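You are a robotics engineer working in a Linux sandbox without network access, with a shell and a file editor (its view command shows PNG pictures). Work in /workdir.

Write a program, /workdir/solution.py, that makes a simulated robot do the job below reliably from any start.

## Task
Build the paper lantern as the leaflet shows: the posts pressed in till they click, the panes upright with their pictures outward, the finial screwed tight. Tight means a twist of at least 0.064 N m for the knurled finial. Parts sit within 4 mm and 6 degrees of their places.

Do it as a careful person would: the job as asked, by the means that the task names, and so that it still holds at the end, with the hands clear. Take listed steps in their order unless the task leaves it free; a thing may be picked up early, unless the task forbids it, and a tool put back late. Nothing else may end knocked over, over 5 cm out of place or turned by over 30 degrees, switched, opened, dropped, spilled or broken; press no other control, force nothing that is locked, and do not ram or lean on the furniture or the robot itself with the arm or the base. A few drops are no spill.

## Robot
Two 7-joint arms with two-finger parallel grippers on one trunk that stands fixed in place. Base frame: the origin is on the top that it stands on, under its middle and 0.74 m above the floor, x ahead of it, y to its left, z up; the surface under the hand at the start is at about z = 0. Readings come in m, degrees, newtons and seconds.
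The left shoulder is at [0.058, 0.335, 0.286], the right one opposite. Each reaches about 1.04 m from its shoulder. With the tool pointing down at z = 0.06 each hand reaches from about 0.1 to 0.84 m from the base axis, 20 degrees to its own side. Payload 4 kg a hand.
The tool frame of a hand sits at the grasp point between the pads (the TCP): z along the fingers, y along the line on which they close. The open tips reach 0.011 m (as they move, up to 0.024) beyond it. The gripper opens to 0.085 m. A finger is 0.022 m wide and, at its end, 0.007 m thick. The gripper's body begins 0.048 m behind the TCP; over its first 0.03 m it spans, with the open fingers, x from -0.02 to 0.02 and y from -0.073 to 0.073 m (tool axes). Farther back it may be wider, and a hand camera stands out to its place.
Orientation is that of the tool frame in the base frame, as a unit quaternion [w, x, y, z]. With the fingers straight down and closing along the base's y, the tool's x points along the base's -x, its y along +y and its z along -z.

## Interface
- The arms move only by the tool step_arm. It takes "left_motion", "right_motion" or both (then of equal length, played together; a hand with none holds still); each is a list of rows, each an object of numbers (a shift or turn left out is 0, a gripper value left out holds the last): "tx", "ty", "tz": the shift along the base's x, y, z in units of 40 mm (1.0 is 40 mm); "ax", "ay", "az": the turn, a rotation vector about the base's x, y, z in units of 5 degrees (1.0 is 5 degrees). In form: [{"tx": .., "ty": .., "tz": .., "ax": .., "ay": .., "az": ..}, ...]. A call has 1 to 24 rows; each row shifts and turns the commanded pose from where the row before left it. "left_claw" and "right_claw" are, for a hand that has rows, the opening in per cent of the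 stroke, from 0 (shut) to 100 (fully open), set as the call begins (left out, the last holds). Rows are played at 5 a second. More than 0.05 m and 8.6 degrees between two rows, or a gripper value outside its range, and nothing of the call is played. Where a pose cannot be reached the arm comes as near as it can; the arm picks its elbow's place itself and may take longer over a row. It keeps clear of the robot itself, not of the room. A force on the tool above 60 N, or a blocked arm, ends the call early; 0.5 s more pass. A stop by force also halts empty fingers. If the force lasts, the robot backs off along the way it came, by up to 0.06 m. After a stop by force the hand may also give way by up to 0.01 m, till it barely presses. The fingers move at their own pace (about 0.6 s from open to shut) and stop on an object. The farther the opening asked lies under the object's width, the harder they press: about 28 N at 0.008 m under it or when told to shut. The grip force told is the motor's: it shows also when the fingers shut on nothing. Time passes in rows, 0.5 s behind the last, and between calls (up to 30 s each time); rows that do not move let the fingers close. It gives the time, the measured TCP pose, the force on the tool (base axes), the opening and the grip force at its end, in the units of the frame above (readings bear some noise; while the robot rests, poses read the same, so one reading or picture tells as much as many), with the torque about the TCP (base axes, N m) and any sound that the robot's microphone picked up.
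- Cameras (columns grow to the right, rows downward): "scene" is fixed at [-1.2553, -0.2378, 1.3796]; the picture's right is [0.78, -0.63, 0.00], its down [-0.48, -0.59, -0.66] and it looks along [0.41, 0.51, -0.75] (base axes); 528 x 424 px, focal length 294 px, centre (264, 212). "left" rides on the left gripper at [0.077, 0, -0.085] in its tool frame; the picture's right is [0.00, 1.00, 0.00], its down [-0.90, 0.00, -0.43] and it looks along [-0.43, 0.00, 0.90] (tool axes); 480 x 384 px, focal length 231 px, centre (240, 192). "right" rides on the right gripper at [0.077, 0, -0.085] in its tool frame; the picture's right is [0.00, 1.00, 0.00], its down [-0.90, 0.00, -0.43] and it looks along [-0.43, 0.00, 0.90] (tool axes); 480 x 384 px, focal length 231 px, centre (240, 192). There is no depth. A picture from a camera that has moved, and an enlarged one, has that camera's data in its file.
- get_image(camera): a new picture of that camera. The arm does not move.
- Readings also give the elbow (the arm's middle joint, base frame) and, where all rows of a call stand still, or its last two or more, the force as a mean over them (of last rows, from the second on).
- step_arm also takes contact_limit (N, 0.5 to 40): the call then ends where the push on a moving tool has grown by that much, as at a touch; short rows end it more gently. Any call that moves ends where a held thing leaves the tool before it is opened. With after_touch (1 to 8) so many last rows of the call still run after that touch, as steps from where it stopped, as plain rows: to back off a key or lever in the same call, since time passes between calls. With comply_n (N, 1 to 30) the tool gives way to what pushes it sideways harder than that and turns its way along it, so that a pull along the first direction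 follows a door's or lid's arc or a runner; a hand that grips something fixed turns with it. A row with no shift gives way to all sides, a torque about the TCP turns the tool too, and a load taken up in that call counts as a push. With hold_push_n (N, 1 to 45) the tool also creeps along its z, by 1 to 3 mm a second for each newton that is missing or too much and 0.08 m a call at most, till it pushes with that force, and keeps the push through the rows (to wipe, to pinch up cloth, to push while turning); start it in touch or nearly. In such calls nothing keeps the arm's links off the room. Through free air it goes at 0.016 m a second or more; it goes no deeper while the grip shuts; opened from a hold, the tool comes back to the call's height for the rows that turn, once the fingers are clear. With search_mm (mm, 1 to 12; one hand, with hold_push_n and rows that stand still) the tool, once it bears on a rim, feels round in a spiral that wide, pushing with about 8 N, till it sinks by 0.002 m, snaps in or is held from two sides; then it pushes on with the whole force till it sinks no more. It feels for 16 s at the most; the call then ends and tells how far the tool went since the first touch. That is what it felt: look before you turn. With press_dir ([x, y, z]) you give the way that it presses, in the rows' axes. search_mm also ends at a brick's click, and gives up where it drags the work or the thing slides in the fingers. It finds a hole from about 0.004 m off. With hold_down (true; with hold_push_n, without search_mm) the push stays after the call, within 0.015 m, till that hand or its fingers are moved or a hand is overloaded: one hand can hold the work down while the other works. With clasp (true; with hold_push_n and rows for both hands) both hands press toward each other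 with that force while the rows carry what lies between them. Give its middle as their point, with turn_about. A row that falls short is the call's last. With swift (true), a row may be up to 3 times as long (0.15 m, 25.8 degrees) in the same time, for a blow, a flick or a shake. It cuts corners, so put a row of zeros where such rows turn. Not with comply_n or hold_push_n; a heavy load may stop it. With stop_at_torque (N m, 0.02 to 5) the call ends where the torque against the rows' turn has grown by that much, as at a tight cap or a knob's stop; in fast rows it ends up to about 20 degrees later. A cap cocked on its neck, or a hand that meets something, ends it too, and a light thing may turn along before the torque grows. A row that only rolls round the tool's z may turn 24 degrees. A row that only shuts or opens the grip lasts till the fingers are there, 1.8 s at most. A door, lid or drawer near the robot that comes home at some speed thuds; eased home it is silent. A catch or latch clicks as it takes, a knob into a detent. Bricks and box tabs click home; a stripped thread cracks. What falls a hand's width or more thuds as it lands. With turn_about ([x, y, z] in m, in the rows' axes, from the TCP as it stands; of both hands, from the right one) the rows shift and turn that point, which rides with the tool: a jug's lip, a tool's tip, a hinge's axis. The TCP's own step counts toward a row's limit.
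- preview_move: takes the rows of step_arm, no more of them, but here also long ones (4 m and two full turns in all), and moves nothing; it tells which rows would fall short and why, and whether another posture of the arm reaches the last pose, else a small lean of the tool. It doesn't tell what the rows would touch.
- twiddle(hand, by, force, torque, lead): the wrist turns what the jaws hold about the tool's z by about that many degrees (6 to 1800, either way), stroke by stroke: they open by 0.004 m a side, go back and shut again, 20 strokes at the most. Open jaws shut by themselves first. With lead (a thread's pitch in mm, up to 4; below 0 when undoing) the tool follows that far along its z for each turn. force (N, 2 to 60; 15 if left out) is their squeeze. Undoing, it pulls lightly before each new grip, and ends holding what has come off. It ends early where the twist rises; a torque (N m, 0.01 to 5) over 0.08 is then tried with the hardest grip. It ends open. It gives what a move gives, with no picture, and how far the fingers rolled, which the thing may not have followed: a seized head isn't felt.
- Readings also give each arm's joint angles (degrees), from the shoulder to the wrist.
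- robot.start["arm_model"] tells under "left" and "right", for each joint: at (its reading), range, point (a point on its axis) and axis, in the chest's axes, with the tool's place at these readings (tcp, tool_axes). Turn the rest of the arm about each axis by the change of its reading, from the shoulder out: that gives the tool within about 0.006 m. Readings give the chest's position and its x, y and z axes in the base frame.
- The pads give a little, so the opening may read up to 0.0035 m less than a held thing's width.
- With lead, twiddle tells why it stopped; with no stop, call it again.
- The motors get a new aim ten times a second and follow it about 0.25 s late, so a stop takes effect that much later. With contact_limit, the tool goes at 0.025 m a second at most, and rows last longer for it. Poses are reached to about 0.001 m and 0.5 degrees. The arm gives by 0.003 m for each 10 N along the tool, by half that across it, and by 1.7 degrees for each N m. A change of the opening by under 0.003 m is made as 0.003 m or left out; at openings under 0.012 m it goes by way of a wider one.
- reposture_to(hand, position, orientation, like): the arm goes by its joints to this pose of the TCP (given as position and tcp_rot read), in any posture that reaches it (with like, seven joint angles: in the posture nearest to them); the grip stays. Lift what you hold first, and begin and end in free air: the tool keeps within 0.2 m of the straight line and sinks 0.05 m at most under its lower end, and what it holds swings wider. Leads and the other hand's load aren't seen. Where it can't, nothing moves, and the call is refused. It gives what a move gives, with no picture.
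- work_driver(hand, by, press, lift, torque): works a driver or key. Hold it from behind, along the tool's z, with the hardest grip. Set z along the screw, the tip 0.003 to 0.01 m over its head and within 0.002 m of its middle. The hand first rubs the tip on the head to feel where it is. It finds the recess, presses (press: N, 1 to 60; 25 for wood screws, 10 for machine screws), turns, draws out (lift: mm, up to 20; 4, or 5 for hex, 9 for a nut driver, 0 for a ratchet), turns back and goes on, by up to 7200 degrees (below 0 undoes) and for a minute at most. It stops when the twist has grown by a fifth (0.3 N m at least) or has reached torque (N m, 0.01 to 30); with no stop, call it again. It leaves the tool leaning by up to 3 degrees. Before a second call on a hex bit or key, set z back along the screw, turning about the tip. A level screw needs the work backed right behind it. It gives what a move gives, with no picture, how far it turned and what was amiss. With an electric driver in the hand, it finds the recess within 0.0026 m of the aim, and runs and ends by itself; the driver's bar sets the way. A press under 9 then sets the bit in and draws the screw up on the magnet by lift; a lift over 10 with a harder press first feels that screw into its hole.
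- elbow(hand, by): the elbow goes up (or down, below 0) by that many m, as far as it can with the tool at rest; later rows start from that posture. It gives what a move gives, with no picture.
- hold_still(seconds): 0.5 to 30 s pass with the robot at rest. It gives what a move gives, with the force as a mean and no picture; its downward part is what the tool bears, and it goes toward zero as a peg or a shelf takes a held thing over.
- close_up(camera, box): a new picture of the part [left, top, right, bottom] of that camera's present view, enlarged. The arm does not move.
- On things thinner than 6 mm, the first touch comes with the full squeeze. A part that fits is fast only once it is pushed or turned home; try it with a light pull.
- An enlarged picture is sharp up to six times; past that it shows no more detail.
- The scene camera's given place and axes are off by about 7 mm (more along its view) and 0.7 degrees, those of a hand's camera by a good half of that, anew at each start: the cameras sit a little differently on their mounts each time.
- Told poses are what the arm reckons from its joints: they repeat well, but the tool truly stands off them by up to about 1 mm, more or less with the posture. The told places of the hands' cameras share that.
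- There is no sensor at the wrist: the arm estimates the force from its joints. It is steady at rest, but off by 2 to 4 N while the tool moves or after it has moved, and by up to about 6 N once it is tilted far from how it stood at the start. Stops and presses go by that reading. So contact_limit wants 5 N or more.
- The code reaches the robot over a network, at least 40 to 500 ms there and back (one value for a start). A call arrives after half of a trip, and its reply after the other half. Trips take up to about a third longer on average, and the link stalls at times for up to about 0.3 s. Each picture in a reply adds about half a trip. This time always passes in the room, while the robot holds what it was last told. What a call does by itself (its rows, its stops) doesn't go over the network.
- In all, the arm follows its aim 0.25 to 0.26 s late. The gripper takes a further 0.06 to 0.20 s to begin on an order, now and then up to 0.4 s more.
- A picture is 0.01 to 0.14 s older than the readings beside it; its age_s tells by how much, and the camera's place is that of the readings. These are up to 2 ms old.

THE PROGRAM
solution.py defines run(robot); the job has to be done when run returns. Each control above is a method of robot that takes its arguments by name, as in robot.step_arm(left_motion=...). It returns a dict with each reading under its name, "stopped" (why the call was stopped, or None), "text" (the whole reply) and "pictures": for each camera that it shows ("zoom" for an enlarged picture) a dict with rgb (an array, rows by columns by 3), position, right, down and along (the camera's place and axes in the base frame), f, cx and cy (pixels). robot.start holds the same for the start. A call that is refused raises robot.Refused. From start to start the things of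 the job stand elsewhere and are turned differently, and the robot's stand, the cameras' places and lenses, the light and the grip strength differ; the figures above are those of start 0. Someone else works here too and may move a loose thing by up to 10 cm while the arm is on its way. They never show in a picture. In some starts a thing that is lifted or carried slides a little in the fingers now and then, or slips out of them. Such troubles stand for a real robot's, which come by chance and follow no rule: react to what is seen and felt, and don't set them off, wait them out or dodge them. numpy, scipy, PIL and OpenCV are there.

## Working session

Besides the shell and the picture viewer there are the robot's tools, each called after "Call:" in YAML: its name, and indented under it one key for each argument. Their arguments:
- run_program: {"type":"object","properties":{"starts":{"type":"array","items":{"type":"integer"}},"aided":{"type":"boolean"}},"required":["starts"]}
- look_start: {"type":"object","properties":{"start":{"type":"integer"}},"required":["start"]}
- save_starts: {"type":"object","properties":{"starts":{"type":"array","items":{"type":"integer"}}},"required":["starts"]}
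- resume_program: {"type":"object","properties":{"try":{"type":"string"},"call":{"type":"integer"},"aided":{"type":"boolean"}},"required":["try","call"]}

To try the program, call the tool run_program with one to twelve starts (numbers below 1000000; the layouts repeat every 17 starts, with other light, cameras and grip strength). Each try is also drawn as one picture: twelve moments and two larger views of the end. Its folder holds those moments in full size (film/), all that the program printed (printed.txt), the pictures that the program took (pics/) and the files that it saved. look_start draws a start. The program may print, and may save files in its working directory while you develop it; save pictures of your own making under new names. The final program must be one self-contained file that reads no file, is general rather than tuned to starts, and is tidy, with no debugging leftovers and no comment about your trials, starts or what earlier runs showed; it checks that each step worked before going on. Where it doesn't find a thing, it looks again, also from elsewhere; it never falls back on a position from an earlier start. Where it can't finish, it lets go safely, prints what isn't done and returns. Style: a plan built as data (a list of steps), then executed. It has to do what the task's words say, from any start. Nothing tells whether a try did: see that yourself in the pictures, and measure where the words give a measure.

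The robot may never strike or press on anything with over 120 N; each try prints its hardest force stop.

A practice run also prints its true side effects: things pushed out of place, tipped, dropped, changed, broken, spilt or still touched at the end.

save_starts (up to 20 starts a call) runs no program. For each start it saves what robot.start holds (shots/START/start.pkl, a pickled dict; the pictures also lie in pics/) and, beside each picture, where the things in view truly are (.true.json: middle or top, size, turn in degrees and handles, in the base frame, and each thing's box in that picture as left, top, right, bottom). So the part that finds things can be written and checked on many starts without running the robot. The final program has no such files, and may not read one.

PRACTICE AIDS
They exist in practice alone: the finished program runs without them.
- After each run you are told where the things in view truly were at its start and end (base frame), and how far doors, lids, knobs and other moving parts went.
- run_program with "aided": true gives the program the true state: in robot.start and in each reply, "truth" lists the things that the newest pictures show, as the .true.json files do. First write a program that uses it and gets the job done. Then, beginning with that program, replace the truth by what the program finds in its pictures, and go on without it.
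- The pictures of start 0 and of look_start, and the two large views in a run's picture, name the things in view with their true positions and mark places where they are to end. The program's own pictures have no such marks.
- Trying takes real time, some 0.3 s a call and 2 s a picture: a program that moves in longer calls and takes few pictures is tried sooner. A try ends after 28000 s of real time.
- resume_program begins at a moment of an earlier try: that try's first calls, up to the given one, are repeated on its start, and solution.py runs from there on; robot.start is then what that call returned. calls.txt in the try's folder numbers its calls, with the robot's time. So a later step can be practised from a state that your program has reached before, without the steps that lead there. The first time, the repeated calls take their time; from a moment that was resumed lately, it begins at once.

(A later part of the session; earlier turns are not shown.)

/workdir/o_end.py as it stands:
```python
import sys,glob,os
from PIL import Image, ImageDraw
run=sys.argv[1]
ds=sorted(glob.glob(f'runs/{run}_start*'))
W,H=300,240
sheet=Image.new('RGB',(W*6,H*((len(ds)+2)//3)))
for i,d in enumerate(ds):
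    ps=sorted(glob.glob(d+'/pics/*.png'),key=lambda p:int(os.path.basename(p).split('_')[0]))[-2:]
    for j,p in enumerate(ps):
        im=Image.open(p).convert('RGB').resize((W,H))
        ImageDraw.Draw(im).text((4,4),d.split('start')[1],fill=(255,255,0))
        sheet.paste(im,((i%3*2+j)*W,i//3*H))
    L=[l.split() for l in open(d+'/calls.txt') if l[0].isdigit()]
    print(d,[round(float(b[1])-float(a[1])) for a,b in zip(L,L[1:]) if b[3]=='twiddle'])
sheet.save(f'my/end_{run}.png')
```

View /workdir/my/a.png

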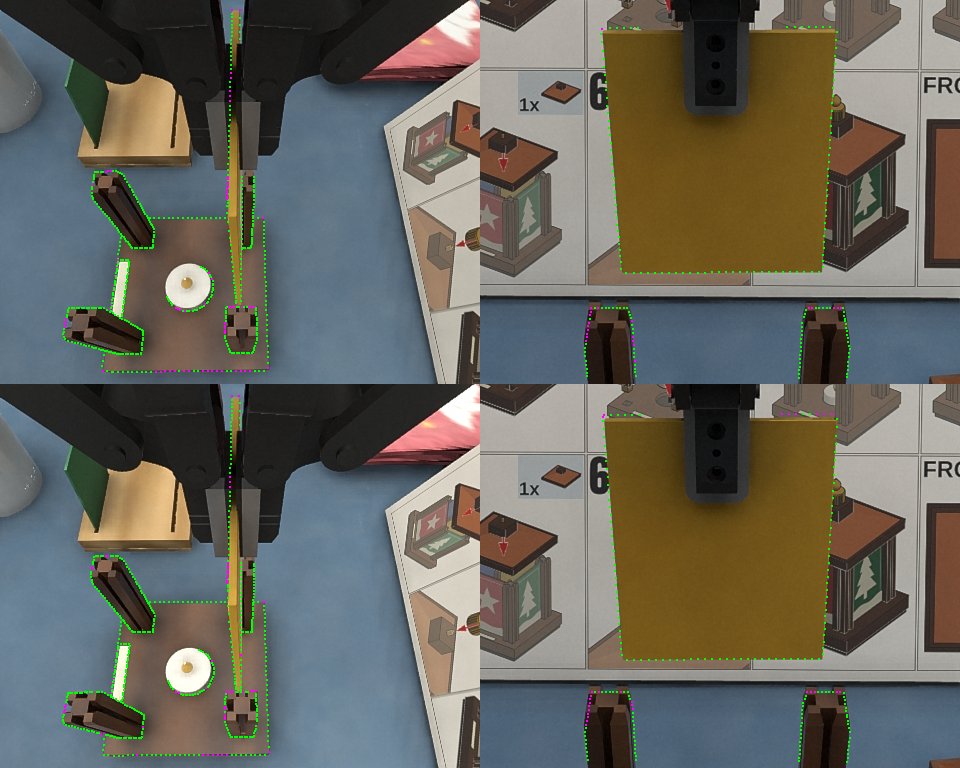

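Call:
run_program:
  starts: [1024,1025,1026,1027,1028,1029,1030,1031,1032,1033,1034,1035]

```text
start 1024: the program ran to its end; ended at 1121 s after 551 calls; force stops 0; side effects: none; picture: runs/049_start1024/film.png
truly, at the start (base frame, m): battery tea light middle [0.424, -0.031, 0.019], turned 100.0 degrees; star pane middle [0.246, 0.296, 0.058], turned -85.0 degrees; tree pane middle [0.182, 0.174, 0.058], turned -85.0 degrees; moon pane middle [0.172, 0.289, 0.058], turned -85.0 degrees; house pane middle [0.262, 0.181, 0.058], turned -85.0 degrees; lantern roof middle [0.414, -0.256, 0.029], turned -87.0 degrees; grooved post middle [0.239, -0.281, 0.069], turned -83.0 degrees; grooved post middle [0.299, -0.274, 0.069], turned -83.0 degrees; grooved post middle [0.246, -0.34, 0.069], turned -83.0 degrees; grooved post middle [0.306, -0.333, 0.069], turned -83.0 degrees; leaflet middle [0.604, -0.02, 0.133], turned -90.0 degrees; post rack middle [0.272, -0.307, 0.011], turned -83.0 degrees; lantern base middle [0.3, 0.0, 0.013], turned -90.0 degrees; folded pink t-shirt middle [0.539, 0.335, 0.031], turned 91.0 degrees; folded pink t-shirt middle [0.54, 0.344, 0.01], turned 89.0 degrees; teal pen cap middle [0.501, -0.674, 0.036], turned 90.0 degrees
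truly, at the end (base frame, m): battery tea light middle [0.301, 0.0, 0.039], turned 100.0 degrees; star pane middle [0.255, 0.0, 0.078], turned -90.0 degrees; tree pane middle [0.301, -0.045, 0.078], turned 0.0 degrees; moon pane middle [0.3, 0.045, 0.078], turned 180.0 degrees; house pane middle [0.345, -0.001, 0.078], turned 90.0 degrees; lantern roof middle [0.299, -0.001, 0.153], turned -90.0 degrees; grooved post middle [0.345, 0.045, 0.073], turned -90.0 degrees; grooved post middle [0.345, -0.045, 0.073], turned -90.0 degrees; grooved post middle [0.255, -0.045, 0.073], turned -90.0 degrees; grooved post middle [0.255, 0.045, 0.073], turned -90.0 degrees; teal pen cap middle [0.501, -0.674, 0.036], turned 90.0 degrees; pink t-shirt middle [0.528, 0.684, 0.03], its own corners (two of the hem, then the upper outer ends) [[0.563, 0.672, 0.002], [0.554, 0.614, 0.002], [0.573, 0.651, 0.023], [0.494, 0.683, 0.002]], the middle of its top edge [0.496, 0.62, 0.002], 21% lying open
pressing in post 2: the post has left the fingers
The lantern is built.

start 1025: the program ran to its end; ended at 1153 s after 579 calls; force stops 0; side effects: none; picture: runs/049_start1025/film.png
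truly, at the start (base frame, m): battery tea light middle [0.253, -0.354, 0.019], turned -79.0 degrees; star pane middle [0.281, 0.302, 0.058], turned -101.0 degrees; tree pane middle [0.186, 0.202, 0.058], turned -101.0 degrees; moon pane middle [0.208, 0.316, 0.058], turned -101.0 degrees; house pane middle [0.264, 0.187, 0.058], turned -101.0 degrees; lantern roof middle [0.417, -0.19, 0.029], turned 179.0 degrees; grooved post middle [0.25, -0.196, 0.069], turned -122.0 degrees; grooved post middle [0.301, -0.228, 0.069], turned -122.0 degrees; grooved post middle [0.219, -0.247, 0.069], turned -122.0 degrees; grooved post middle [0.269, -0.279, 0.069], turned -122.0 degrees; leaflet middle [0.593, -0.025, 0.133], turned -90.0 degrees; post rack middle [0.26, -0.237, 0.011], turned -122.0 degrees; teal pen cap middle [0.501, -0.674, 0.036], turned 90.0 degrees; lantern base middle [0.3, 0.0, 0.013], turned -90.0 degrees; folded pink t-shirt middle [0.539, 0.335, 0.031], turned 91.0 degrees; brass ring middle [0.56, -0.674, 0.016], turned 90.0 degrees
truly, at the end (base frame, m): battery tea light middle [0.301, 0.001, 0.039], turned -78.0 degrees; star pane middle [0.256, 0.0, 0.078], turned -90.0 degrees; tree pane middle [0.301, -0.044, 0.078], turned 0.0 degrees; moon pane middle [0.3, 0.045, 0.078], turned -180.0 degrees; house pane middle [0.344, -0.001, 0.078], turned 90.0 degrees; lantern roof middle [0.3, -0.001, 0.153], turned -180.0 degrees; grooved post middle [0.255, 0.045, 0.073], turned -90.0 degrees; grooved post middle [0.345, 0.045, 0.073], turned -90.0 degrees; grooved post middle [0.345, -0.045, 0.073], turned -90.0 degrees; grooved post middle [0.255, -0.045, 0.073], turned -90.0 degrees; teal pen cap middle [0.501, -0.674, 0.036], turned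 90.0 degrees; pink t-shirt middle [0.528, 0.684, 0.03], its own corners (two of the hem, then the upper outer ends) [[0.563, 0.672, 0.002], [0.554, 0.614, 0.002], [0.573, 0.651, 0.023], [0.494, 0.683, 0.002]], the middle of its top edge [0.496, 0.62, 0.002], 21% lying open
The lantern is built.

start 1026: the program ran to its end; ended at 968 s after 553 calls; force stops 0; side effects: none; picture: runs/049_start1026/film.png
truly, at the start (base frame, m): battery tea light middle [0.181, -0.292, 0.019], turned 179.0 degrees; star pane middle [0.287, 0.358, 0.058], turned -98.0 degrees; tree pane middle [0.198, 0.253, 0.058], turned -98.0 degrees; moon pane middle [0.214, 0.368, 0.058], turned -98.0 degrees; house pane middle [0.277, 0.243, 0.058], turned -98.0 degrees; lantern roof middle [0.35, -0.175, 0.029], turned -80.0 degrees; grooved post middle [0.059, -0.129, 0.069], turned -73.0 degrees; grooved post middle [0.117, -0.111, 0.069], turned -73.0 degrees; grooved post middle [0.077, -0.186, 0.069], turned -73.0 degrees; knurled finial middle [0.366, 0.077, 0.012], turned -53.0 degrees; leaflet middle [0.554, 0.03, 0.133], turned -90.0 degrees; folded pink t-shirt middle [0.489, 0.385, 0.031], turned 91.0 degrees; pane rack middle [0.243, 0.306, 0.011], turned -98.0 degrees; folded pink t-shirt middle [0.49, 0.394, 0.01], turned 89.0 degrees; lantern base middle [0.25, 0.05, 0.013], turned -90.0 degrees
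truly, at the end (base frame, m): battery tea light middle [0.25, 0.051, 0.039], turned 163.0 degrees; star pane middle [0.206, 0.05, 0.078], turned -90.0 degrees; tree pane middle [0.25, 0.006, 0.078], turned 0.0 degrees; moon pane middle [0.25, 0.095, 0.078], turned 180.0 degrees; house pane middle [0.295, 0.05, 0.078], turned 90.0 degrees; lantern roof middle [0.25, 0.05, 0.153], turned -89.0 degrees; grooved post middle [0.205, 0.095, 0.073], turned -90.0 degrees; grooved post middle [0.205, 0.005, 0.073], turned -90.0 degrees; grooved post middle [0.295, 0.095, 0.073], turned -90.0 degrees; grooved post middle [0.295, 0.005, 0.073], turned -90.0 degrees; knurled finial middle [0.25, 0.05, 0.188], turned 91.0 degrees; teal pen cap middle [0.451, -0.624, 0.036], turned 90.0 degrees; brass ring middle [0.51, -0.624, 0.016], turned 90.0 degrees; peg board middle [0.48, -0.65, 0.012], turned 90.0 degrees; pink t-shirt middle [0.478, 0.734, 0.03], its own corners (two of the hem, then the upper outer ends) [[0.513, 0.722, 0.002], [0.504, 0.664, 0.002], [0.522, 0.701, 0.023], [0.444, 0.733, 0.002]], the middle of its top edge [0.446, 0.67, 0.002], 21% lying open; leaflet middle [0.247, -0.835, 0.133], turned 90.0 degrees
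setting in the tea light: the tea light has left the fingers
The lantern is built.

start 1027: the program ran to its end; ended at 963 s after 546 calls; force stops 0; side effects: none; picture: runs/049_start1027/film.png
truly, at the start (base frame, m): battery tea light middle [0.38, -0.123, 0.019], turned 150.0 degrees; star pane middle [0.278, 0.317, 0.058], turned -58.0 degrees; tree pane middle [0.276, 0.179, 0.058], turned -58.0 degrees; moon pane middle [0.215, 0.278, 0.058], turned -58.0 degrees; house pane middle [0.344, 0.221, 0.058], turned -58.0 degrees; lantern roof middle [0.424, -0.25, 0.029], turned -83.0 degrees; grooved post middle [0.253, -0.238, 0.069], turned -107.0 degrees; grooved post middle [0.31, -0.256, 0.069], turned -107.0 degrees; grooved post middle [0.235, -0.295, 0.069], turned -107.0 degrees; grooved post middle [0.292, -0.313, 0.069], turned -107.0 degrees; leaflet middle [0.604, -0.02, 0.133], turned -90.0 degrees; lantern base middle [0.3, 0.0, 0.013], turned -90.0 degrees; pane rack middle [0.277, 0.248, 0.011], turned -58.0 degrees; folded pink t-shirt middle [0.539, 0.335, 0.031], turned 91.0 degrees; folded pink t-shirt middle [0.54, 0.344, 0.01], turned 89.0 degrees; post rack middle [0.272, -0.275, 0.011], turned -107.0 degrees
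truly, at the end (base frame, m): battery tea light middle [0.301, 0.0, 0.039], turned -179.0 degrees; star pane middle [0.256, -0.001, 0.078], turned -90.0 degrees; tree pane middle [0.301, -0.044, 0.078], turned 0.0 degrees; moon pane middle [0.3, 0.045, 0.078], turned -180.0 degrees; house pane middle [0.345, 0.0, 0.078], turned 90.0 degrees; lantern roof middle [0.3, 0.001, 0.153], turned -90.0 degrees; grooved post middle [0.255, -0.045, 0.073], turned -90.0 degrees; grooved post middle [0.345, 0.045, 0.073], turned -90.0 degrees; grooved post middle [0.345, -0.045, 0.073], turned -90.0 degrees; grooved post middle [0.255, 0.045, 0.073], turned -90.0 degrees; knurled finial middle [0.3, 0.001, 0.188], turned -104.0 degrees; teal pen cap middle [0.501, -0.674, 0.036], turned 90.0 degrees
The lantern is built.

start 1028: the program ran to its end; ended at 1047 s after 552 calls; force stops 0; side effects: none; picture: runs/049_start1028/film.png
truly, at the start (base frame, m): battery tea light middle [0.323, -0.302, 0.019], turned -164.0 degrees; star pane middle [0.355, 0.395, 0.058], turned -108.0 degrees; tree pane middle [0.249, 0.307, 0.058], turned -108.0 degrees; moon pane middle [0.284, 0.417, 0.058], turned -108.0 degrees; house pane middle [0.325, 0.282, 0.058], turned -108.0 degrees; lantern roof middle [0.422, -0.115, 0.029], turned -88.0 degrees; grooved post middle [0.249, -0.11, 0.069], turned -83.0 degrees; grooved post middle [0.309, -0.103, 0.069], turned -83.0 degrees; grooved post middle [0.256, -0.17, 0.069], turned -83.0 degrees; grooved post middle [0.315, -0.163, 0.069], turned -83.0 degrees; knurled finial middle [0.32, -0.016, 0.012], turned 34.0 degrees; leaflet middle [0.604, 0.08, 0.133], turned -90.0 degrees; lantern base middle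 [0.3, 0.1, 0.013], turned -90.0 degrees; pane rack middle [0.302, 0.351, 0.011], turned -108.0 degrees; post rack middle [0.282, -0.137, 0.011], turned -83.0 degrees; folded pink t-shirt middle [0.539, 0.435, 0.031], turned 91.0 degrees
truly, at the end (base frame, m): battery tea light middle [0.3, 0.1, 0.039], turned -164.0 degrees; star pane middle [0.255, 0.1, 0.078], turned -90.0 degrees; tree pane middle [0.299, 0.055, 0.078], turned -1.0 degrees; moon pane middle [0.301, 0.145, 0.078], turned 180.0 degrees; house pane middle [0.345, 0.1, 0.078], turned 90.0 degrees; lantern roof middle [0.299, 0.101, 0.153], turned -90.0 degrees; grooved post middle [0.345, 0.055, 0.073], turned -90.0 degrees; grooved post middle [0.345, 0.145, 0.073], turned -90.0 degrees; grooved post middle [0.255, 0.055, 0.073], turned -90.0 degrees; grooved post middle [0.255, 0.146, 0.073], turned -91.0 degrees; knurled finial middle [0.299, 0.101, 0.188], turned -44.0 degrees; teal pen cap middle [0.501, -0.574, 0.036], turned 90.0 degrees; leaflet middle [0.297, -0.785, 0.133], turned 90.0 degrees; peg board middle [0.53, -0.6, 0.012], turned 90.0 degrees; folded pink t-shirt middle [0.539, 0.435, 0.031], turned 91.0 degrees; brass ring middle [0.56, -0.574, 0.016], turned 90.0 degrees
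The lantern is built.

start 1029: the program ran to its end; ended at 924 s after 523 calls; force stops 0; side effects: none; picture: runs/049_start1029/film.png
truly, at the start (base frame, m): battery tea light middle [0.423, -0.183, 0.019], turned 80.0 degrees; star pane middle [0.204, 0.207, 0.058], turned -64.0 degrees; tree pane middle [0.189, 0.07, 0.058], turned -64.0 degrees; moon pane middle [0.137, 0.174, 0.058], turned -64.0 degrees; house pane middle [0.26, 0.105, 0.058], turned -64.0 degrees; lantern roof middle [0.413, -0.332, 0.029], turned -170.0 degrees; grooved post middle [0.201, -0.294, 0.069], turned -63.0 degrees; grooved post middle [0.254, -0.267, 0.069], turned -63.0 degrees; grooved post middle [0.228, -0.347, 0.069], turned -63.0 degrees; grooved post middle [0.281, -0.32, 0.069], turned -63.0 degrees; knurled finial middle [0.253, -0.437, 0.012], turned -125.0 degrees; leaflet middle [0.604, -0.12, 0.133], turned -90.0 degrees; teal pen cap middle [0.501, -0.774, 0.036], turned 90.0 degrees; brass ring middle [0.56, -0.774, 0.016], turned 90.0 degrees; peg board middle [0.53, -0.8, 0.012], turned 90.0 degrees; lantern base middle [0.3, -0.1, 0.013], turned -90.0 degrees
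truly, at the end (base frame, m): battery tea light middle [0.3, -0.1, 0.039], turned 49.0 degrees; star pane middle [0.255, -0.1, 0.078], turned -90.0 degrees; tree pane middle [0.301, -0.144, 0.078], turned 0.0 degrees; moon pane middle [0.301, -0.055, 0.078], turned -180.0 degrees; house pane middle [0.345, -0.099, 0.078], turned 90.0 degrees; lantern roof middle [0.3, -0.1, 0.153], turned -179.0 degrees; grooved post middle [0.255, -0.145, 0.073], turned -90.0 degrees; grooved post middle [0.345, -0.145, 0.073], turned -89.0 degrees; grooved post middle [0.255, -0.055, 0.073], turned -89.0 degrees; grooved post middle [0.345, -0.055, 0.073], turned -90.0 degrees; knurled finial middle [0.3, -0.1, 0.188], turned -58.0 degrees; pink t-shirt middle [0.529, 0.584, 0.03], its own corners (two of the hem, then the upper outer ends) [[0.563, 0.572, 0.002], [0.554, 0.514, 0.002], [0.573, 0.551, 0.023], [0.494, 0.583, 0.002]], the middle of its top edge [0.496, 0.52, 0.002], 21% lying open; teal pen cap middle [0.501, -0.774, 0.036], turned 90.0 degrees
The lantern is built.

start 1030: the program ran to its end; ended at 1083 s after 628 calls; force stops 0; side effects: none; picture: runs/049_start1030/film.png
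truly, at the start (base frame, m): battery tea light middle [0.446, -0.02, 0.019], turned 62.0 degrees; star pane middle [0.246, 0.321, 0.058], turned -74.0 degrees; tree pane middle [0.207, 0.189, 0.058], turned -74.0 degrees; moon pane middle [0.175, 0.301, 0.058], turned -74.0 degrees; house pane middle [0.284, 0.212, 0.058], turned -74.0 degrees; lantern roof middle [0.42, -0.251, 0.029], turned -89.0 degrees; grooved post middle [0.308, -0.161, 0.069], turned -110.0 degrees; grooved post middle [0.231, -0.197, 0.069], turned -110.0 degrees; grooved post middle [0.288, -0.217, 0.069], turned -110.0 degrees; leaflet middle [0.604, -0.02, 0.133], turned -90.0 degrees; folded pink t-shirt middle [0.539, 0.335, 0.031], turned 91.0 degrees; pane rack middle [0.227, 0.255, 0.011], turned -74.0 degrees; folded pink t-shirt middle [0.54, 0.344, 0.01], turned 89.0 degrees; post rack middle [0.27, -0.179, 0.011], turned -110.0 degrees; lantern base middle [0.3, 0.0, 0.013], turned -90.0 degrees
truly, at the end (base frame, m): battery tea light middle [0.3, 0.001, 0.039], turned 62.0 degrees; star pane middle [0.256, 0.001, 0.078], turned -90.0 degrees; tree pane middle [0.3, -0.044, 0.078], turned 0.0 degrees; moon pane middle [0.3, 0.046, 0.078], turned 180.0 degrees; house pane middle [0.345, 0.001, 0.078], turned 90.0 degrees; lantern roof middle [0.3, 0.0, 0.153], turned -89.0 degrees; grooved post middle [0.255, 0.045, 0.073], turned -90.0 degrees; grooved post middle [0.255, -0.045, 0.073], turned -90.0 degrees; grooved post middle [0.345, 0.045, 0.073], turned -90.0 degrees; grooved post middle [0.345, -0.045, 0.073], turned -90.0 degrees; knurled finial middle [0.3, 0.0, 0.188], turned 91.0 degrees; teal pen cap middle [0.501, -0.674, 0.036], turned 90.0 degrees;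 pink t-shirt middle [0.528, 0.684, 0.03], its own corners (two of the hem, then the upper outer ends) [[0.563, 0.672, 0.002], [0.554, 0.614, 0.002], [0.573, 0.651, 0.023], [0.494, 0.683, 0.002]], the middle of its top edge [0.496, 0.62, 0.002], 21% lying open
sliding in the house pane: the left hand does not get to where it should
sliding in the house pane: the left arm finds no way to unwind
sliding in the house pane: the left hand does not get to where it should
sliding in the house pane: the left arm finds no way to unwind
sliding in the house pane: the left hand does not get to where it should
sliding in the house pane: the left arm finds no way to unwind
sliding in the house pane: the left hand does not get to where it should
sliding in the house pane: the left arm finds no way to unwind
The lantern is built.

start 1031: the program ran to its end; ended at 1063 s after 574 calls; force stops 0; side effects: none; picture: runs/049_start1031/film.png
truly, at the start (base frame, m): battery tea light middle [0.195, 0.117, 0.019], turned -164.0 degrees; star pane middle [0.27, 0.354, 0.058], turned -67.0 degrees; tree pane middle [0.247, 0.219, 0.058], turned -67.0 degrees; moon pane middle [0.202, 0.326, 0.058], turned -67.0 degrees; house pane middle [0.321, 0.25, 0.058], turned -67.0 degrees; lantern roof middle [0.411, -0.245, 0.029], turned -162.0 degrees; grooved post middle [0.221, -0.11, 0.069], turned -78.0 degrees; grooved post middle [0.234, -0.168, 0.069], turned -78.0 degrees; knurled finial middle [0.436, 0.02, 0.012], turned -177.0 degrees; folded pink t-shirt middle [0.539, 0.335, 0.031], turned 91.0 degrees; folded pink t-shirt middle [0.54, 0.343, 0.01], turned 89.0 degrees; lantern base middle [0.3, 0.0, 0.013], turned -90.0 degrees; leaflet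 middle [0.604, -0.02, 0.133], turned -90.0 degrees; pane rack middle [0.259, 0.287, 0.011], turned -67.0 degrees; post rack middle [0.198, -0.145, 0.011], turned -78.0 degrees
truly, at the end (base frame, m): battery tea light middle [0.3, 0.0, 0.039], turned -164.0 degrees; star pane middle [0.255, -0.001, 0.078], turned -90.0 degrees; tree pane middle [0.3, -0.044, 0.078], turned 0.0 degrees; moon pane middle [0.3, 0.045, 0.078], turned 180.0 degrees; house pane middle [0.344, -0.001, 0.078], turned 90.0 degrees; lantern roof middle [0.299, -0.001, 0.153], turned 180.0 degrees; grooved post middle [0.255, -0.045, 0.073], turned -90.0 degrees; grooved post middle [0.255, 0.045, 0.073], turned -90.0 degrees; grooved post middle [0.345, -0.045, 0.073], turned -90.0 degrees; grooved post middle [0.345, 0.045, 0.073], turned -90.0 degrees; knurled finial middle [0.299, -0.001, 0.188], turned 162.0 degrees; teal pen cap middle [0.501, -0.674, 0.036], turned 90.0 degrees; pink t-shirt middle [0.529, 0.683, 0.03], its own corners (two of the hem, then the upper outer ends) [[0.564, 0.672, 0.002], [0.554, 0.614, 0.002], [0.573, 0.651, 0.023], [0.494, 0.683, 0.002]], the middle of its top edge [0.496, 0.62, 0.002], 21% lying open
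The lantern is built.

start 1032: the program ran to its end; ended at 1278 s after 691 calls; force stops 0; side effects: none; picture: runs/049_start1032/film.png
truly, at the start (base frame, m): battery tea light middle [0.175, 0.151, 0.019], turned 156.0 degrees; star pane middle [0.326, 0.373, 0.058], turned -94.0 degrees; tree pane middle [0.244, 0.262, 0.058], turned -94.0 degrees; moon pane middle [0.251, 0.378, 0.058], turned -94.0 degrees; house pane middle [0.324, 0.256, 0.058], turned -94.0 degrees; lantern roof middle [0.402, -0.109, 0.029], turned -88.0 degrees; grooved post middle [0.123, -0.08, 0.069], turned -62.0 degrees; grooved post middle [0.176, -0.052, 0.069], turned -62.0 degrees; grooved post middle [0.151, -0.133, 0.069], turned -62.0 degrees; grooved post middle [0.204, -0.105, 0.069], turned -62.0 degrees; knurled finial middle [0.459, 0.114, 0.012], turned -163.0 degrees; folded pink t-shirt middle [0.539, 0.435, 0.031], turned 91.0 degrees; folded pink t-shirt middle [0.54, 0.443, 0.01], turned 89.0 degrees; lantern base middle [0.3, 0.1, 0.013], turned -90.0 degrees; leaflet middle [0.604, 0.08, 0.133], turned -90.0 degrees; post rack middle [0.163, -0.093, 0.011], turned -62.0 degrees
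truly, at the end (base frame, m): battery tea light middle [0.3, 0.1, 0.039], turned 95.0 degrees; star pane middle [0.254, 0.1, 0.078], turned -90.0 degrees; tree pane middle [0.3, 0.056, 0.078], turned 0.0 degrees; moon pane middle [0.299, 0.145, 0.078], turned 180.0 degrees; house pane middle [0.345, 0.101, 0.078], turned 90.0 degrees; lantern roof middle [0.3, 0.1, 0.153], turned -89.0 degrees; grooved post middle [0.255, 0.145, 0.073], turned 90.0 degrees; grooved post middle [0.345, 0.055, 0.073], turned -90.0 degrees; grooved post middle [0.345, 0.145, 0.073], turned -90.0 degrees; grooved post middle [0.255, 0.055, 0.073], turned -90.0 degrees; knurled finial middle [0.3, 0.1, 0.188], turned 25.0 degrees; teal pen cap middle [0.501, -0.574, 0.036], turned 90.0 degrees; leaflet middle [0.296, -0.785, 0.133], turned 90.0 degrees; folded pink t-shirt middle [0.539, 0.435, 0.031], turned 91.0 degrees; peg board middle [0.53, -0.6, 0.012], turned 90.0 degrees; brass ring middle [0.56, -0.574, 0.016], turned 90.0 degrees
pressing in post 3: the post has left the fingers
pressing in post 3: the post is not seen in its place
pressing in post 4: the post has left the fingers
The lantern is built.

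start 1033: the program ran to its end; ended at 1163 s after 651 calls; force stops 0; side effects: none; picture: runs/049_start1033/film.png
truly, at the start (base frame, m): battery tea light middle [0.37, 0.046, 0.019], turned -123.0 degrees; star pane middle [0.259, 0.411, 0.058], turned -107.0 degrees; tree pane middle [0.154, 0.321, 0.058], turned -107.0 degrees; moon pane middle [0.187, 0.432, 0.058], turned -107.0 degrees; house pane middle [0.231, 0.298, 0.058], turned -107.0 degrees; lantern roof middle [0.334, -0.174, 0.029], turned -88.0 degrees; grooved post middle [0.21, -0.047, 0.069], turned -118.0 degrees; grooved post middle [0.129, -0.072, 0.069], turned -118.0 degrees; grooved post middle [0.182, -0.1, 0.069], turned -118.0 degrees; knurled finial middle [0.379, 0.119, 0.012], turned -10.0 degrees; leaflet middle [0.554, 0.08, 0.133], turned -90.0 degrees; folded pink t-shirt middle [0.489, 0.435, 0.031], turned 91.0 degrees; folded pink t-shirt middle [0.49, 0.443, 0.01], turned 89.0 degrees; lantern base middle [0.25, 0.1, 0.013], turned -90.0 degrees; post rack middle [0.169, -0.06, 0.011], turned -118.0 degrees; pink t-shirt middle [0.479, 0.783, 0.03], its own corners (two of the hem, then the upper outer ends) [[0.514, 0.772, 0.002], [0.504, 0.714, 0.002], [0.523, 0.751, 0.023], [0.444, 0.783, 0.002]], the middle of its top edge [0.446, 0.72, 0.002], 21% lying open
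truly, at the end (base frame, m): battery tea light middle [0.251, 0.1, 0.039], turned -124.0 degrees; star pane middle [0.205, 0.101, 0.078], turned -90.0 degrees; tree pane middle [0.25, 0.055, 0.078], turned -1.0 degrees; moon pane middle [0.251, 0.144, 0.078], turned 180.0 degrees; house pane middle [0.295, 0.1, 0.078], turned 90.0 degrees; lantern roof middle [0.25, 0.099, 0.153], turned -90.0 degrees; grooved post middle [0.295, 0.145, 0.073], turned -91.0 degrees; grooved post middle [0.294, 0.055, 0.073], turned -91.0 degrees; grooved post middle [0.205, 0.145, 0.073], turned -91.0 degrees; grooved post middle [0.204, 0.055, 0.073], turned -90.0 degrees; knurled finial middle [0.25, 0.099, 0.188], turned -135.0 degrees; teal pen cap middle [0.451, -0.574, 0.036], turned 90.0 degrees; leaflet middle [0.246, -0.785, 0.133], turned 90.0 degrees; brass ring middle [0.51, -0.574, 0.016], turned 90.0 degrees; folded pink t-shirt middle [0.489, 0.435, 0.031], turned 91.0 degrees; peg board middle [0.48, -0.6, 0.012], turned 90.0 degrees
pressing in post 4: the post has left the fingers
putting on the finial: the finial has left the fingers
The lantern is built.

start 1034: the program ran to its end; ended at 895 s after 517 calls; force stops 0; side effects: none; picture: runs/049_start1034/film.png
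truly, at the start (base frame, m): lantern roof middle [0.42, -0.187, 0.029], turned -89.0 degrees; grooved post middle [0.258, -0.25, 0.069], turned -95.0 degrees; grooved post middle [0.317, -0.256, 0.069], turned -95.0 degrees; grooved post middle [0.252, -0.31, 0.069], turned -95.0 degrees; grooved post middle [0.312, -0.316, 0.069], turned -95.0 degrees; leaflet middle [0.604, -0.02, 0.133], turned -90.0 degrees; post rack middle [0.285, -0.283, 0.011], turned -95.0 degrees; teal pen cap middle [0.501, -0.674, 0.036], turned 90.0 degrees; lantern base middle [0.3, 0.0, 0.013], turned -90.0 degrees; brass ring middle [0.56, -0.674, 0.016], turned 90.0 degrees; peg board middle [0.53, -0.7, 0.012], turned 90.0 degrees; folded pink t-shirt middle [0.539, 0.335, 0.031], turned 91.0 degrees
truly, at the end (base frame, m): battery tea light middle [0.301, -0.001, 0.039], turned -39.0 degrees; star pane middle [0.256, 0.0, 0.078], turned -90.0 degrees; tree pane middle [0.299, -0.045, 0.078], turned 0.0 degrees; moon pane middle [0.301, 0.046, 0.078], turned -180.0 degrees; house pane middle [0.345, 0.0, 0.078], turned 90.0 degrees; lantern roof middle [0.301, 0.0, 0.153], turned -90.0 degrees; grooved post middle [0.255, -0.045, 0.073], turned -90.0 degrees; grooved post middle [0.345, 0.045, 0.073], turned -90.0 degrees; grooved post middle [0.255, 0.045, 0.073], turned -90.0 degrees; grooved post middle [0.345, -0.045, 0.073], turned -91.0 degrees; knurled finial middle [0.301, 0.0, 0.188], turned 127.0 degrees; teal pen cap middle [0.501, -0.674, 0.036], turned 90.0 degrees; pink t-shirt middle [0.528, 0.684, 0.03], its own corners (two of the hem, then the upper outer ends) [[0.563, 0.672, 0.002], [0.554, 0.614, 0.002], [0.573, 0.651, 0.023], [0.494, 0.683, 0.002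]], the middle of its top edge [0.496, 0.62, 0.002], 21% lying open
The lantern is built.

start 1035: the program ran to its end; ended at 992 s after 588 calls; force stops 0; side effects: none; picture: runs/049_start1035/film.png
truly, at the start (base frame, m): battery tea light middle [0.39, -0.076, 0.019], turned 7.0 degrees; star pane middle [0.244, 0.033, 0.058], turned -122.0 degrees; tree pane middle [0.119, -0.025, 0.058], turned -122.0 degrees; moon pane middle [0.181, 0.073, 0.058], turned -122.0 degrees; house pane middle [0.187, -0.068, 0.058], turned -122.0 degrees; lantern roof middle [0.43, -0.446, 0.029], turned -89.0 degrees; grooved post middle [0.258, -0.369, 0.069], turned -110.0 degrees; grooved post middle [0.314, -0.39, 0.069], turned -110.0 degrees; grooved post middle [0.237, -0.425, 0.069], turned -110.0 degrees; grooved post middle [0.293, -0.446, 0.069], turned -110.0 degrees; knurled finial middle [0.284, -0.596, 0.012], turned -95.0 degrees; leaflet middle [0.604, -0.22, 0.133], turned -90.0 degrees; post rack middle [0.275, -0.408, 0.011], turned -110.0 degrees; folded pink t-shirt middle [0.539, 0.135, 0.031], turned 91.0 degrees; folded pink t-shirt middle [0.54, 0.144, 0.01], turned 89.0 degrees; lantern base middle [0.3, -0.2, 0.013], turned -90.0 degrees
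truly, at the end (base frame, m): battery tea light middle [0.3, -0.201, 0.039], turned 7.0 degrees; star pane middle [0.256, -0.201, 0.078], turned -90.0 degrees; tree pane middle [0.301, -0.245, 0.078], turned 0.0 degrees; moon pane middle [0.301, -0.155, 0.078], turned 180.0 degrees; house pane middle [0.345, -0.2, 0.078], turned 90.0 degrees; lantern roof middle [0.3, -0.2, 0.153], turned -89.0 degrees; grooved post middle [0.345, -0.155, 0.073], turned -90.0 degrees; grooved post middle [0.255, -0.245, 0.073], turned -90.0 degrees; grooved post middle [0.345, -0.245, 0.073], turned -90.0 degrees; grooved post middle [0.255, -0.155, 0.073], turned -90.0 degrees; knurled finial middle [0.3, -0.2, 0.188], turned 62.0 degrees; pink t-shirt middle [0.529, 0.484, 0.03], its own corners (two of the hem, then the upper outer ends) [[0.563, 0.472, 0.002], [0.554, 0.414, 0.002], [0.573, 0.451, 0.023], [0.494, 0.483, 0.002]], the middle of its top edge [0.496, 0.42, 0.002], 21% lying open; teal pen cap middle [0.501, -0.874, 0.036], turned 90.0 degrees
The lantern is built.
```

```bash
cd /workdir && python3 o_end.py 049; ls runs/049_start1030; grep -n "" runs/049_start1030/calls.txt | cut -c1-220 | sed -n 270,400p
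```

```text
runs/049_start1024 [24, 33, 32, 32, 32, 40, 11]
runs/049_start1025 [23, 31, 31, 31, 31, 38, 11]
runs/049_start1026 [22, 31, 31, 31, 30, 38, 12]
runs/049_start1027 [22, 31, 32, 31, 31, 38, 11]
runs/049_start1028 [23, 31, 31, 31, 31, 39, 11]
runs/049_start1029 [32, 32, 32, 32, 32, 32, 12, 11]
runs/049_start1030 [32, 32, 33, 32, 25, 24, 24, 11]
runs/049_start1031 [32, 32, 32, 32, 24, 40, 11]
runs/049_start1032 [23, 32, 32, 31, 31, 42, 11, 11]
runs/049_start1033 [32, 24, 31, 31, 31, 39, 11]
runs/049_start1034 [32, 24, 33, 32, 32, 40, 11]
runs/049_start1035 [31, 32, 32, 32, 32, 32, 11, 11]
calls.txt
film
film.png
pics
printed.txt
solution.py
270:270 411.5 s step_arm
271:271 413.1 s step_arm
272:272 415.0 s step_arm
273:273 415.1 s close_up
274:274 415.4 s close_up
275:275 416.0 s preview_move
276:276 418.3 s step_arm
277:277 421.1 s step_arm
278:278 424.0 s step_arm
279:279 424.4 s preview_move
280:280 426.4 s step_arm
281:281 426.6 s close_up
282:282 427.0 s preview_move
283:283 429.4 s step_arm
284:284 431.1 s step_arm
285:285 431.2 s close_up
286:286 431.6 s preview_move
287:287 434.1 s step_arm
288:288 434.3 s close_up
289:289 436.2 s preview_move
290:290 438.7 s step_arm
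291:291 440.4 s step_arm
292:292 440.5 s preview_move
293:293 440.7 s close_up
294:294 442.0 s step_arm
295:295 444.5 s step_arm
296:296 444.6 s close_up
297:297 446.6 s step_arm
298:298 446.8 s preview_move
299:299 448.4 s step_arm
300:300 448.7 s preview_move
301:301 451.6 s step_arm
302:302 454.5 s step_arm
303:303 456.8 s step_arm
304:304 457.0 s preview_move
305:305 457.2 s preview_move
306:306 457.3 s preview_move
307:307 457.5 s preview_move
308:308 457.7 s preview_move
309:309 457.9 s preview_move
310:310 458.1 s preview_move
311:311 461.0 s step_arm
312:312 463.8 s step_arm
313:313 465.0 s preview_move
314:314 467.8 s step_arm
315:315 470.7 s step_arm
316:316 472.2 s step_arm
317:317 473.1 s step_arm
318:318 473.3 s preview_move
319:319 473.4 s preview_move
320:320 473.6 s preview_move
321:321 473.8 s preview_move
322:322 474.0 s preview_move
323:323 474.2 s preview_move
324:324 474.4 s preview_move
325:325 477.6 s step_arm
326:326 480.9 s step_arm
327:327 482.0 s preview_move
328:328 484.9 s step_arm
329:329 487.8 s step_arm
330:330 489.3 s step_arm
331:331 490.1 s step_arm
332:332 490.3 s preview_move
333:333 490.5 s preview_move
334:334 490.7 s preview_move
335:335 490.8 s preview_move
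336:336 491.0 s preview_move
337:337 491.2 s preview_move
338:338 491.4 s preview_move
339:339 494.7 s step_arm
340:340 497.9 s step_arm
341:341 499.1 s preview_move
342:342 501.9 s step_arm
343:343 504.8 s step_arm
344:344 506.2 s step_arm
345:345 507.1 s step_arm
346:346 508.0 s preview_move
347:347 508.2 s preview_move
348:348 508.3 s preview_move
349:349 508.5 s preview_move
350:350 508.7 s preview_move
351:351 508.9 s preview_move
352:352 509.1 s preview_move
353:353 512.4 s step_arm
354:354 515.6 s step_arm
355:355 516.8 s preview_move
356:356 519.5 s step_arm
357:357 521.1 s step_arm
358:358 521.2 s close_up
359:359 523.1 s step_arm
360:360 524.0 s step_arm
361:361 524.1 s close_up
362:362 524.4 s preview_move
363:363 527.5 s step_arm
364:364 527.6 s close_up
365:365 530.2 s step_arm
366:366 531.3 s step_arm
367:367 532.3 s step_arm
368:368 536.8 s step_arm
369:369 541.1 s step_arm
370:370 543.1 s step_arm
371:371 545.0 s step_arm
372:372 546.4 s preview_move
373:373 549.2 s step_arm
374:374 551.1 s step_arm
375:375 557.4 s reposture_to
376:376 557.6 s preview_move
377:377 560.5 s step_arm
378:378 563.4 s step_arm
379:379 566.2 s step_arm
380:380 568.1 s step_arm
381:381 568.2 s preview_move
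382:382 568.4 s close_up
383:383 569.7 s step_arm
384:384 572.4 s step_arm
385:385 572.5 s close_up
386:386 574.5 s step_arm
387:387 574.7 s preview_move
388:388 578.1 s step_arm
389:389 578.3 s preview_move
390:390 580.6 s step_arm
391:391 582.8 s step_arm
392:392 583.0 s close_up
393:393 584.8 s step_arm
394:394 585.7 s step_arm
395:395 585.8 s close_up
396:396 586.2 s preview_move
397:397 589.1 s step_arm
398:398 591.9 s step_arm
399:399 594.8 s step_arm
400:400 596.6 s step_arm
```

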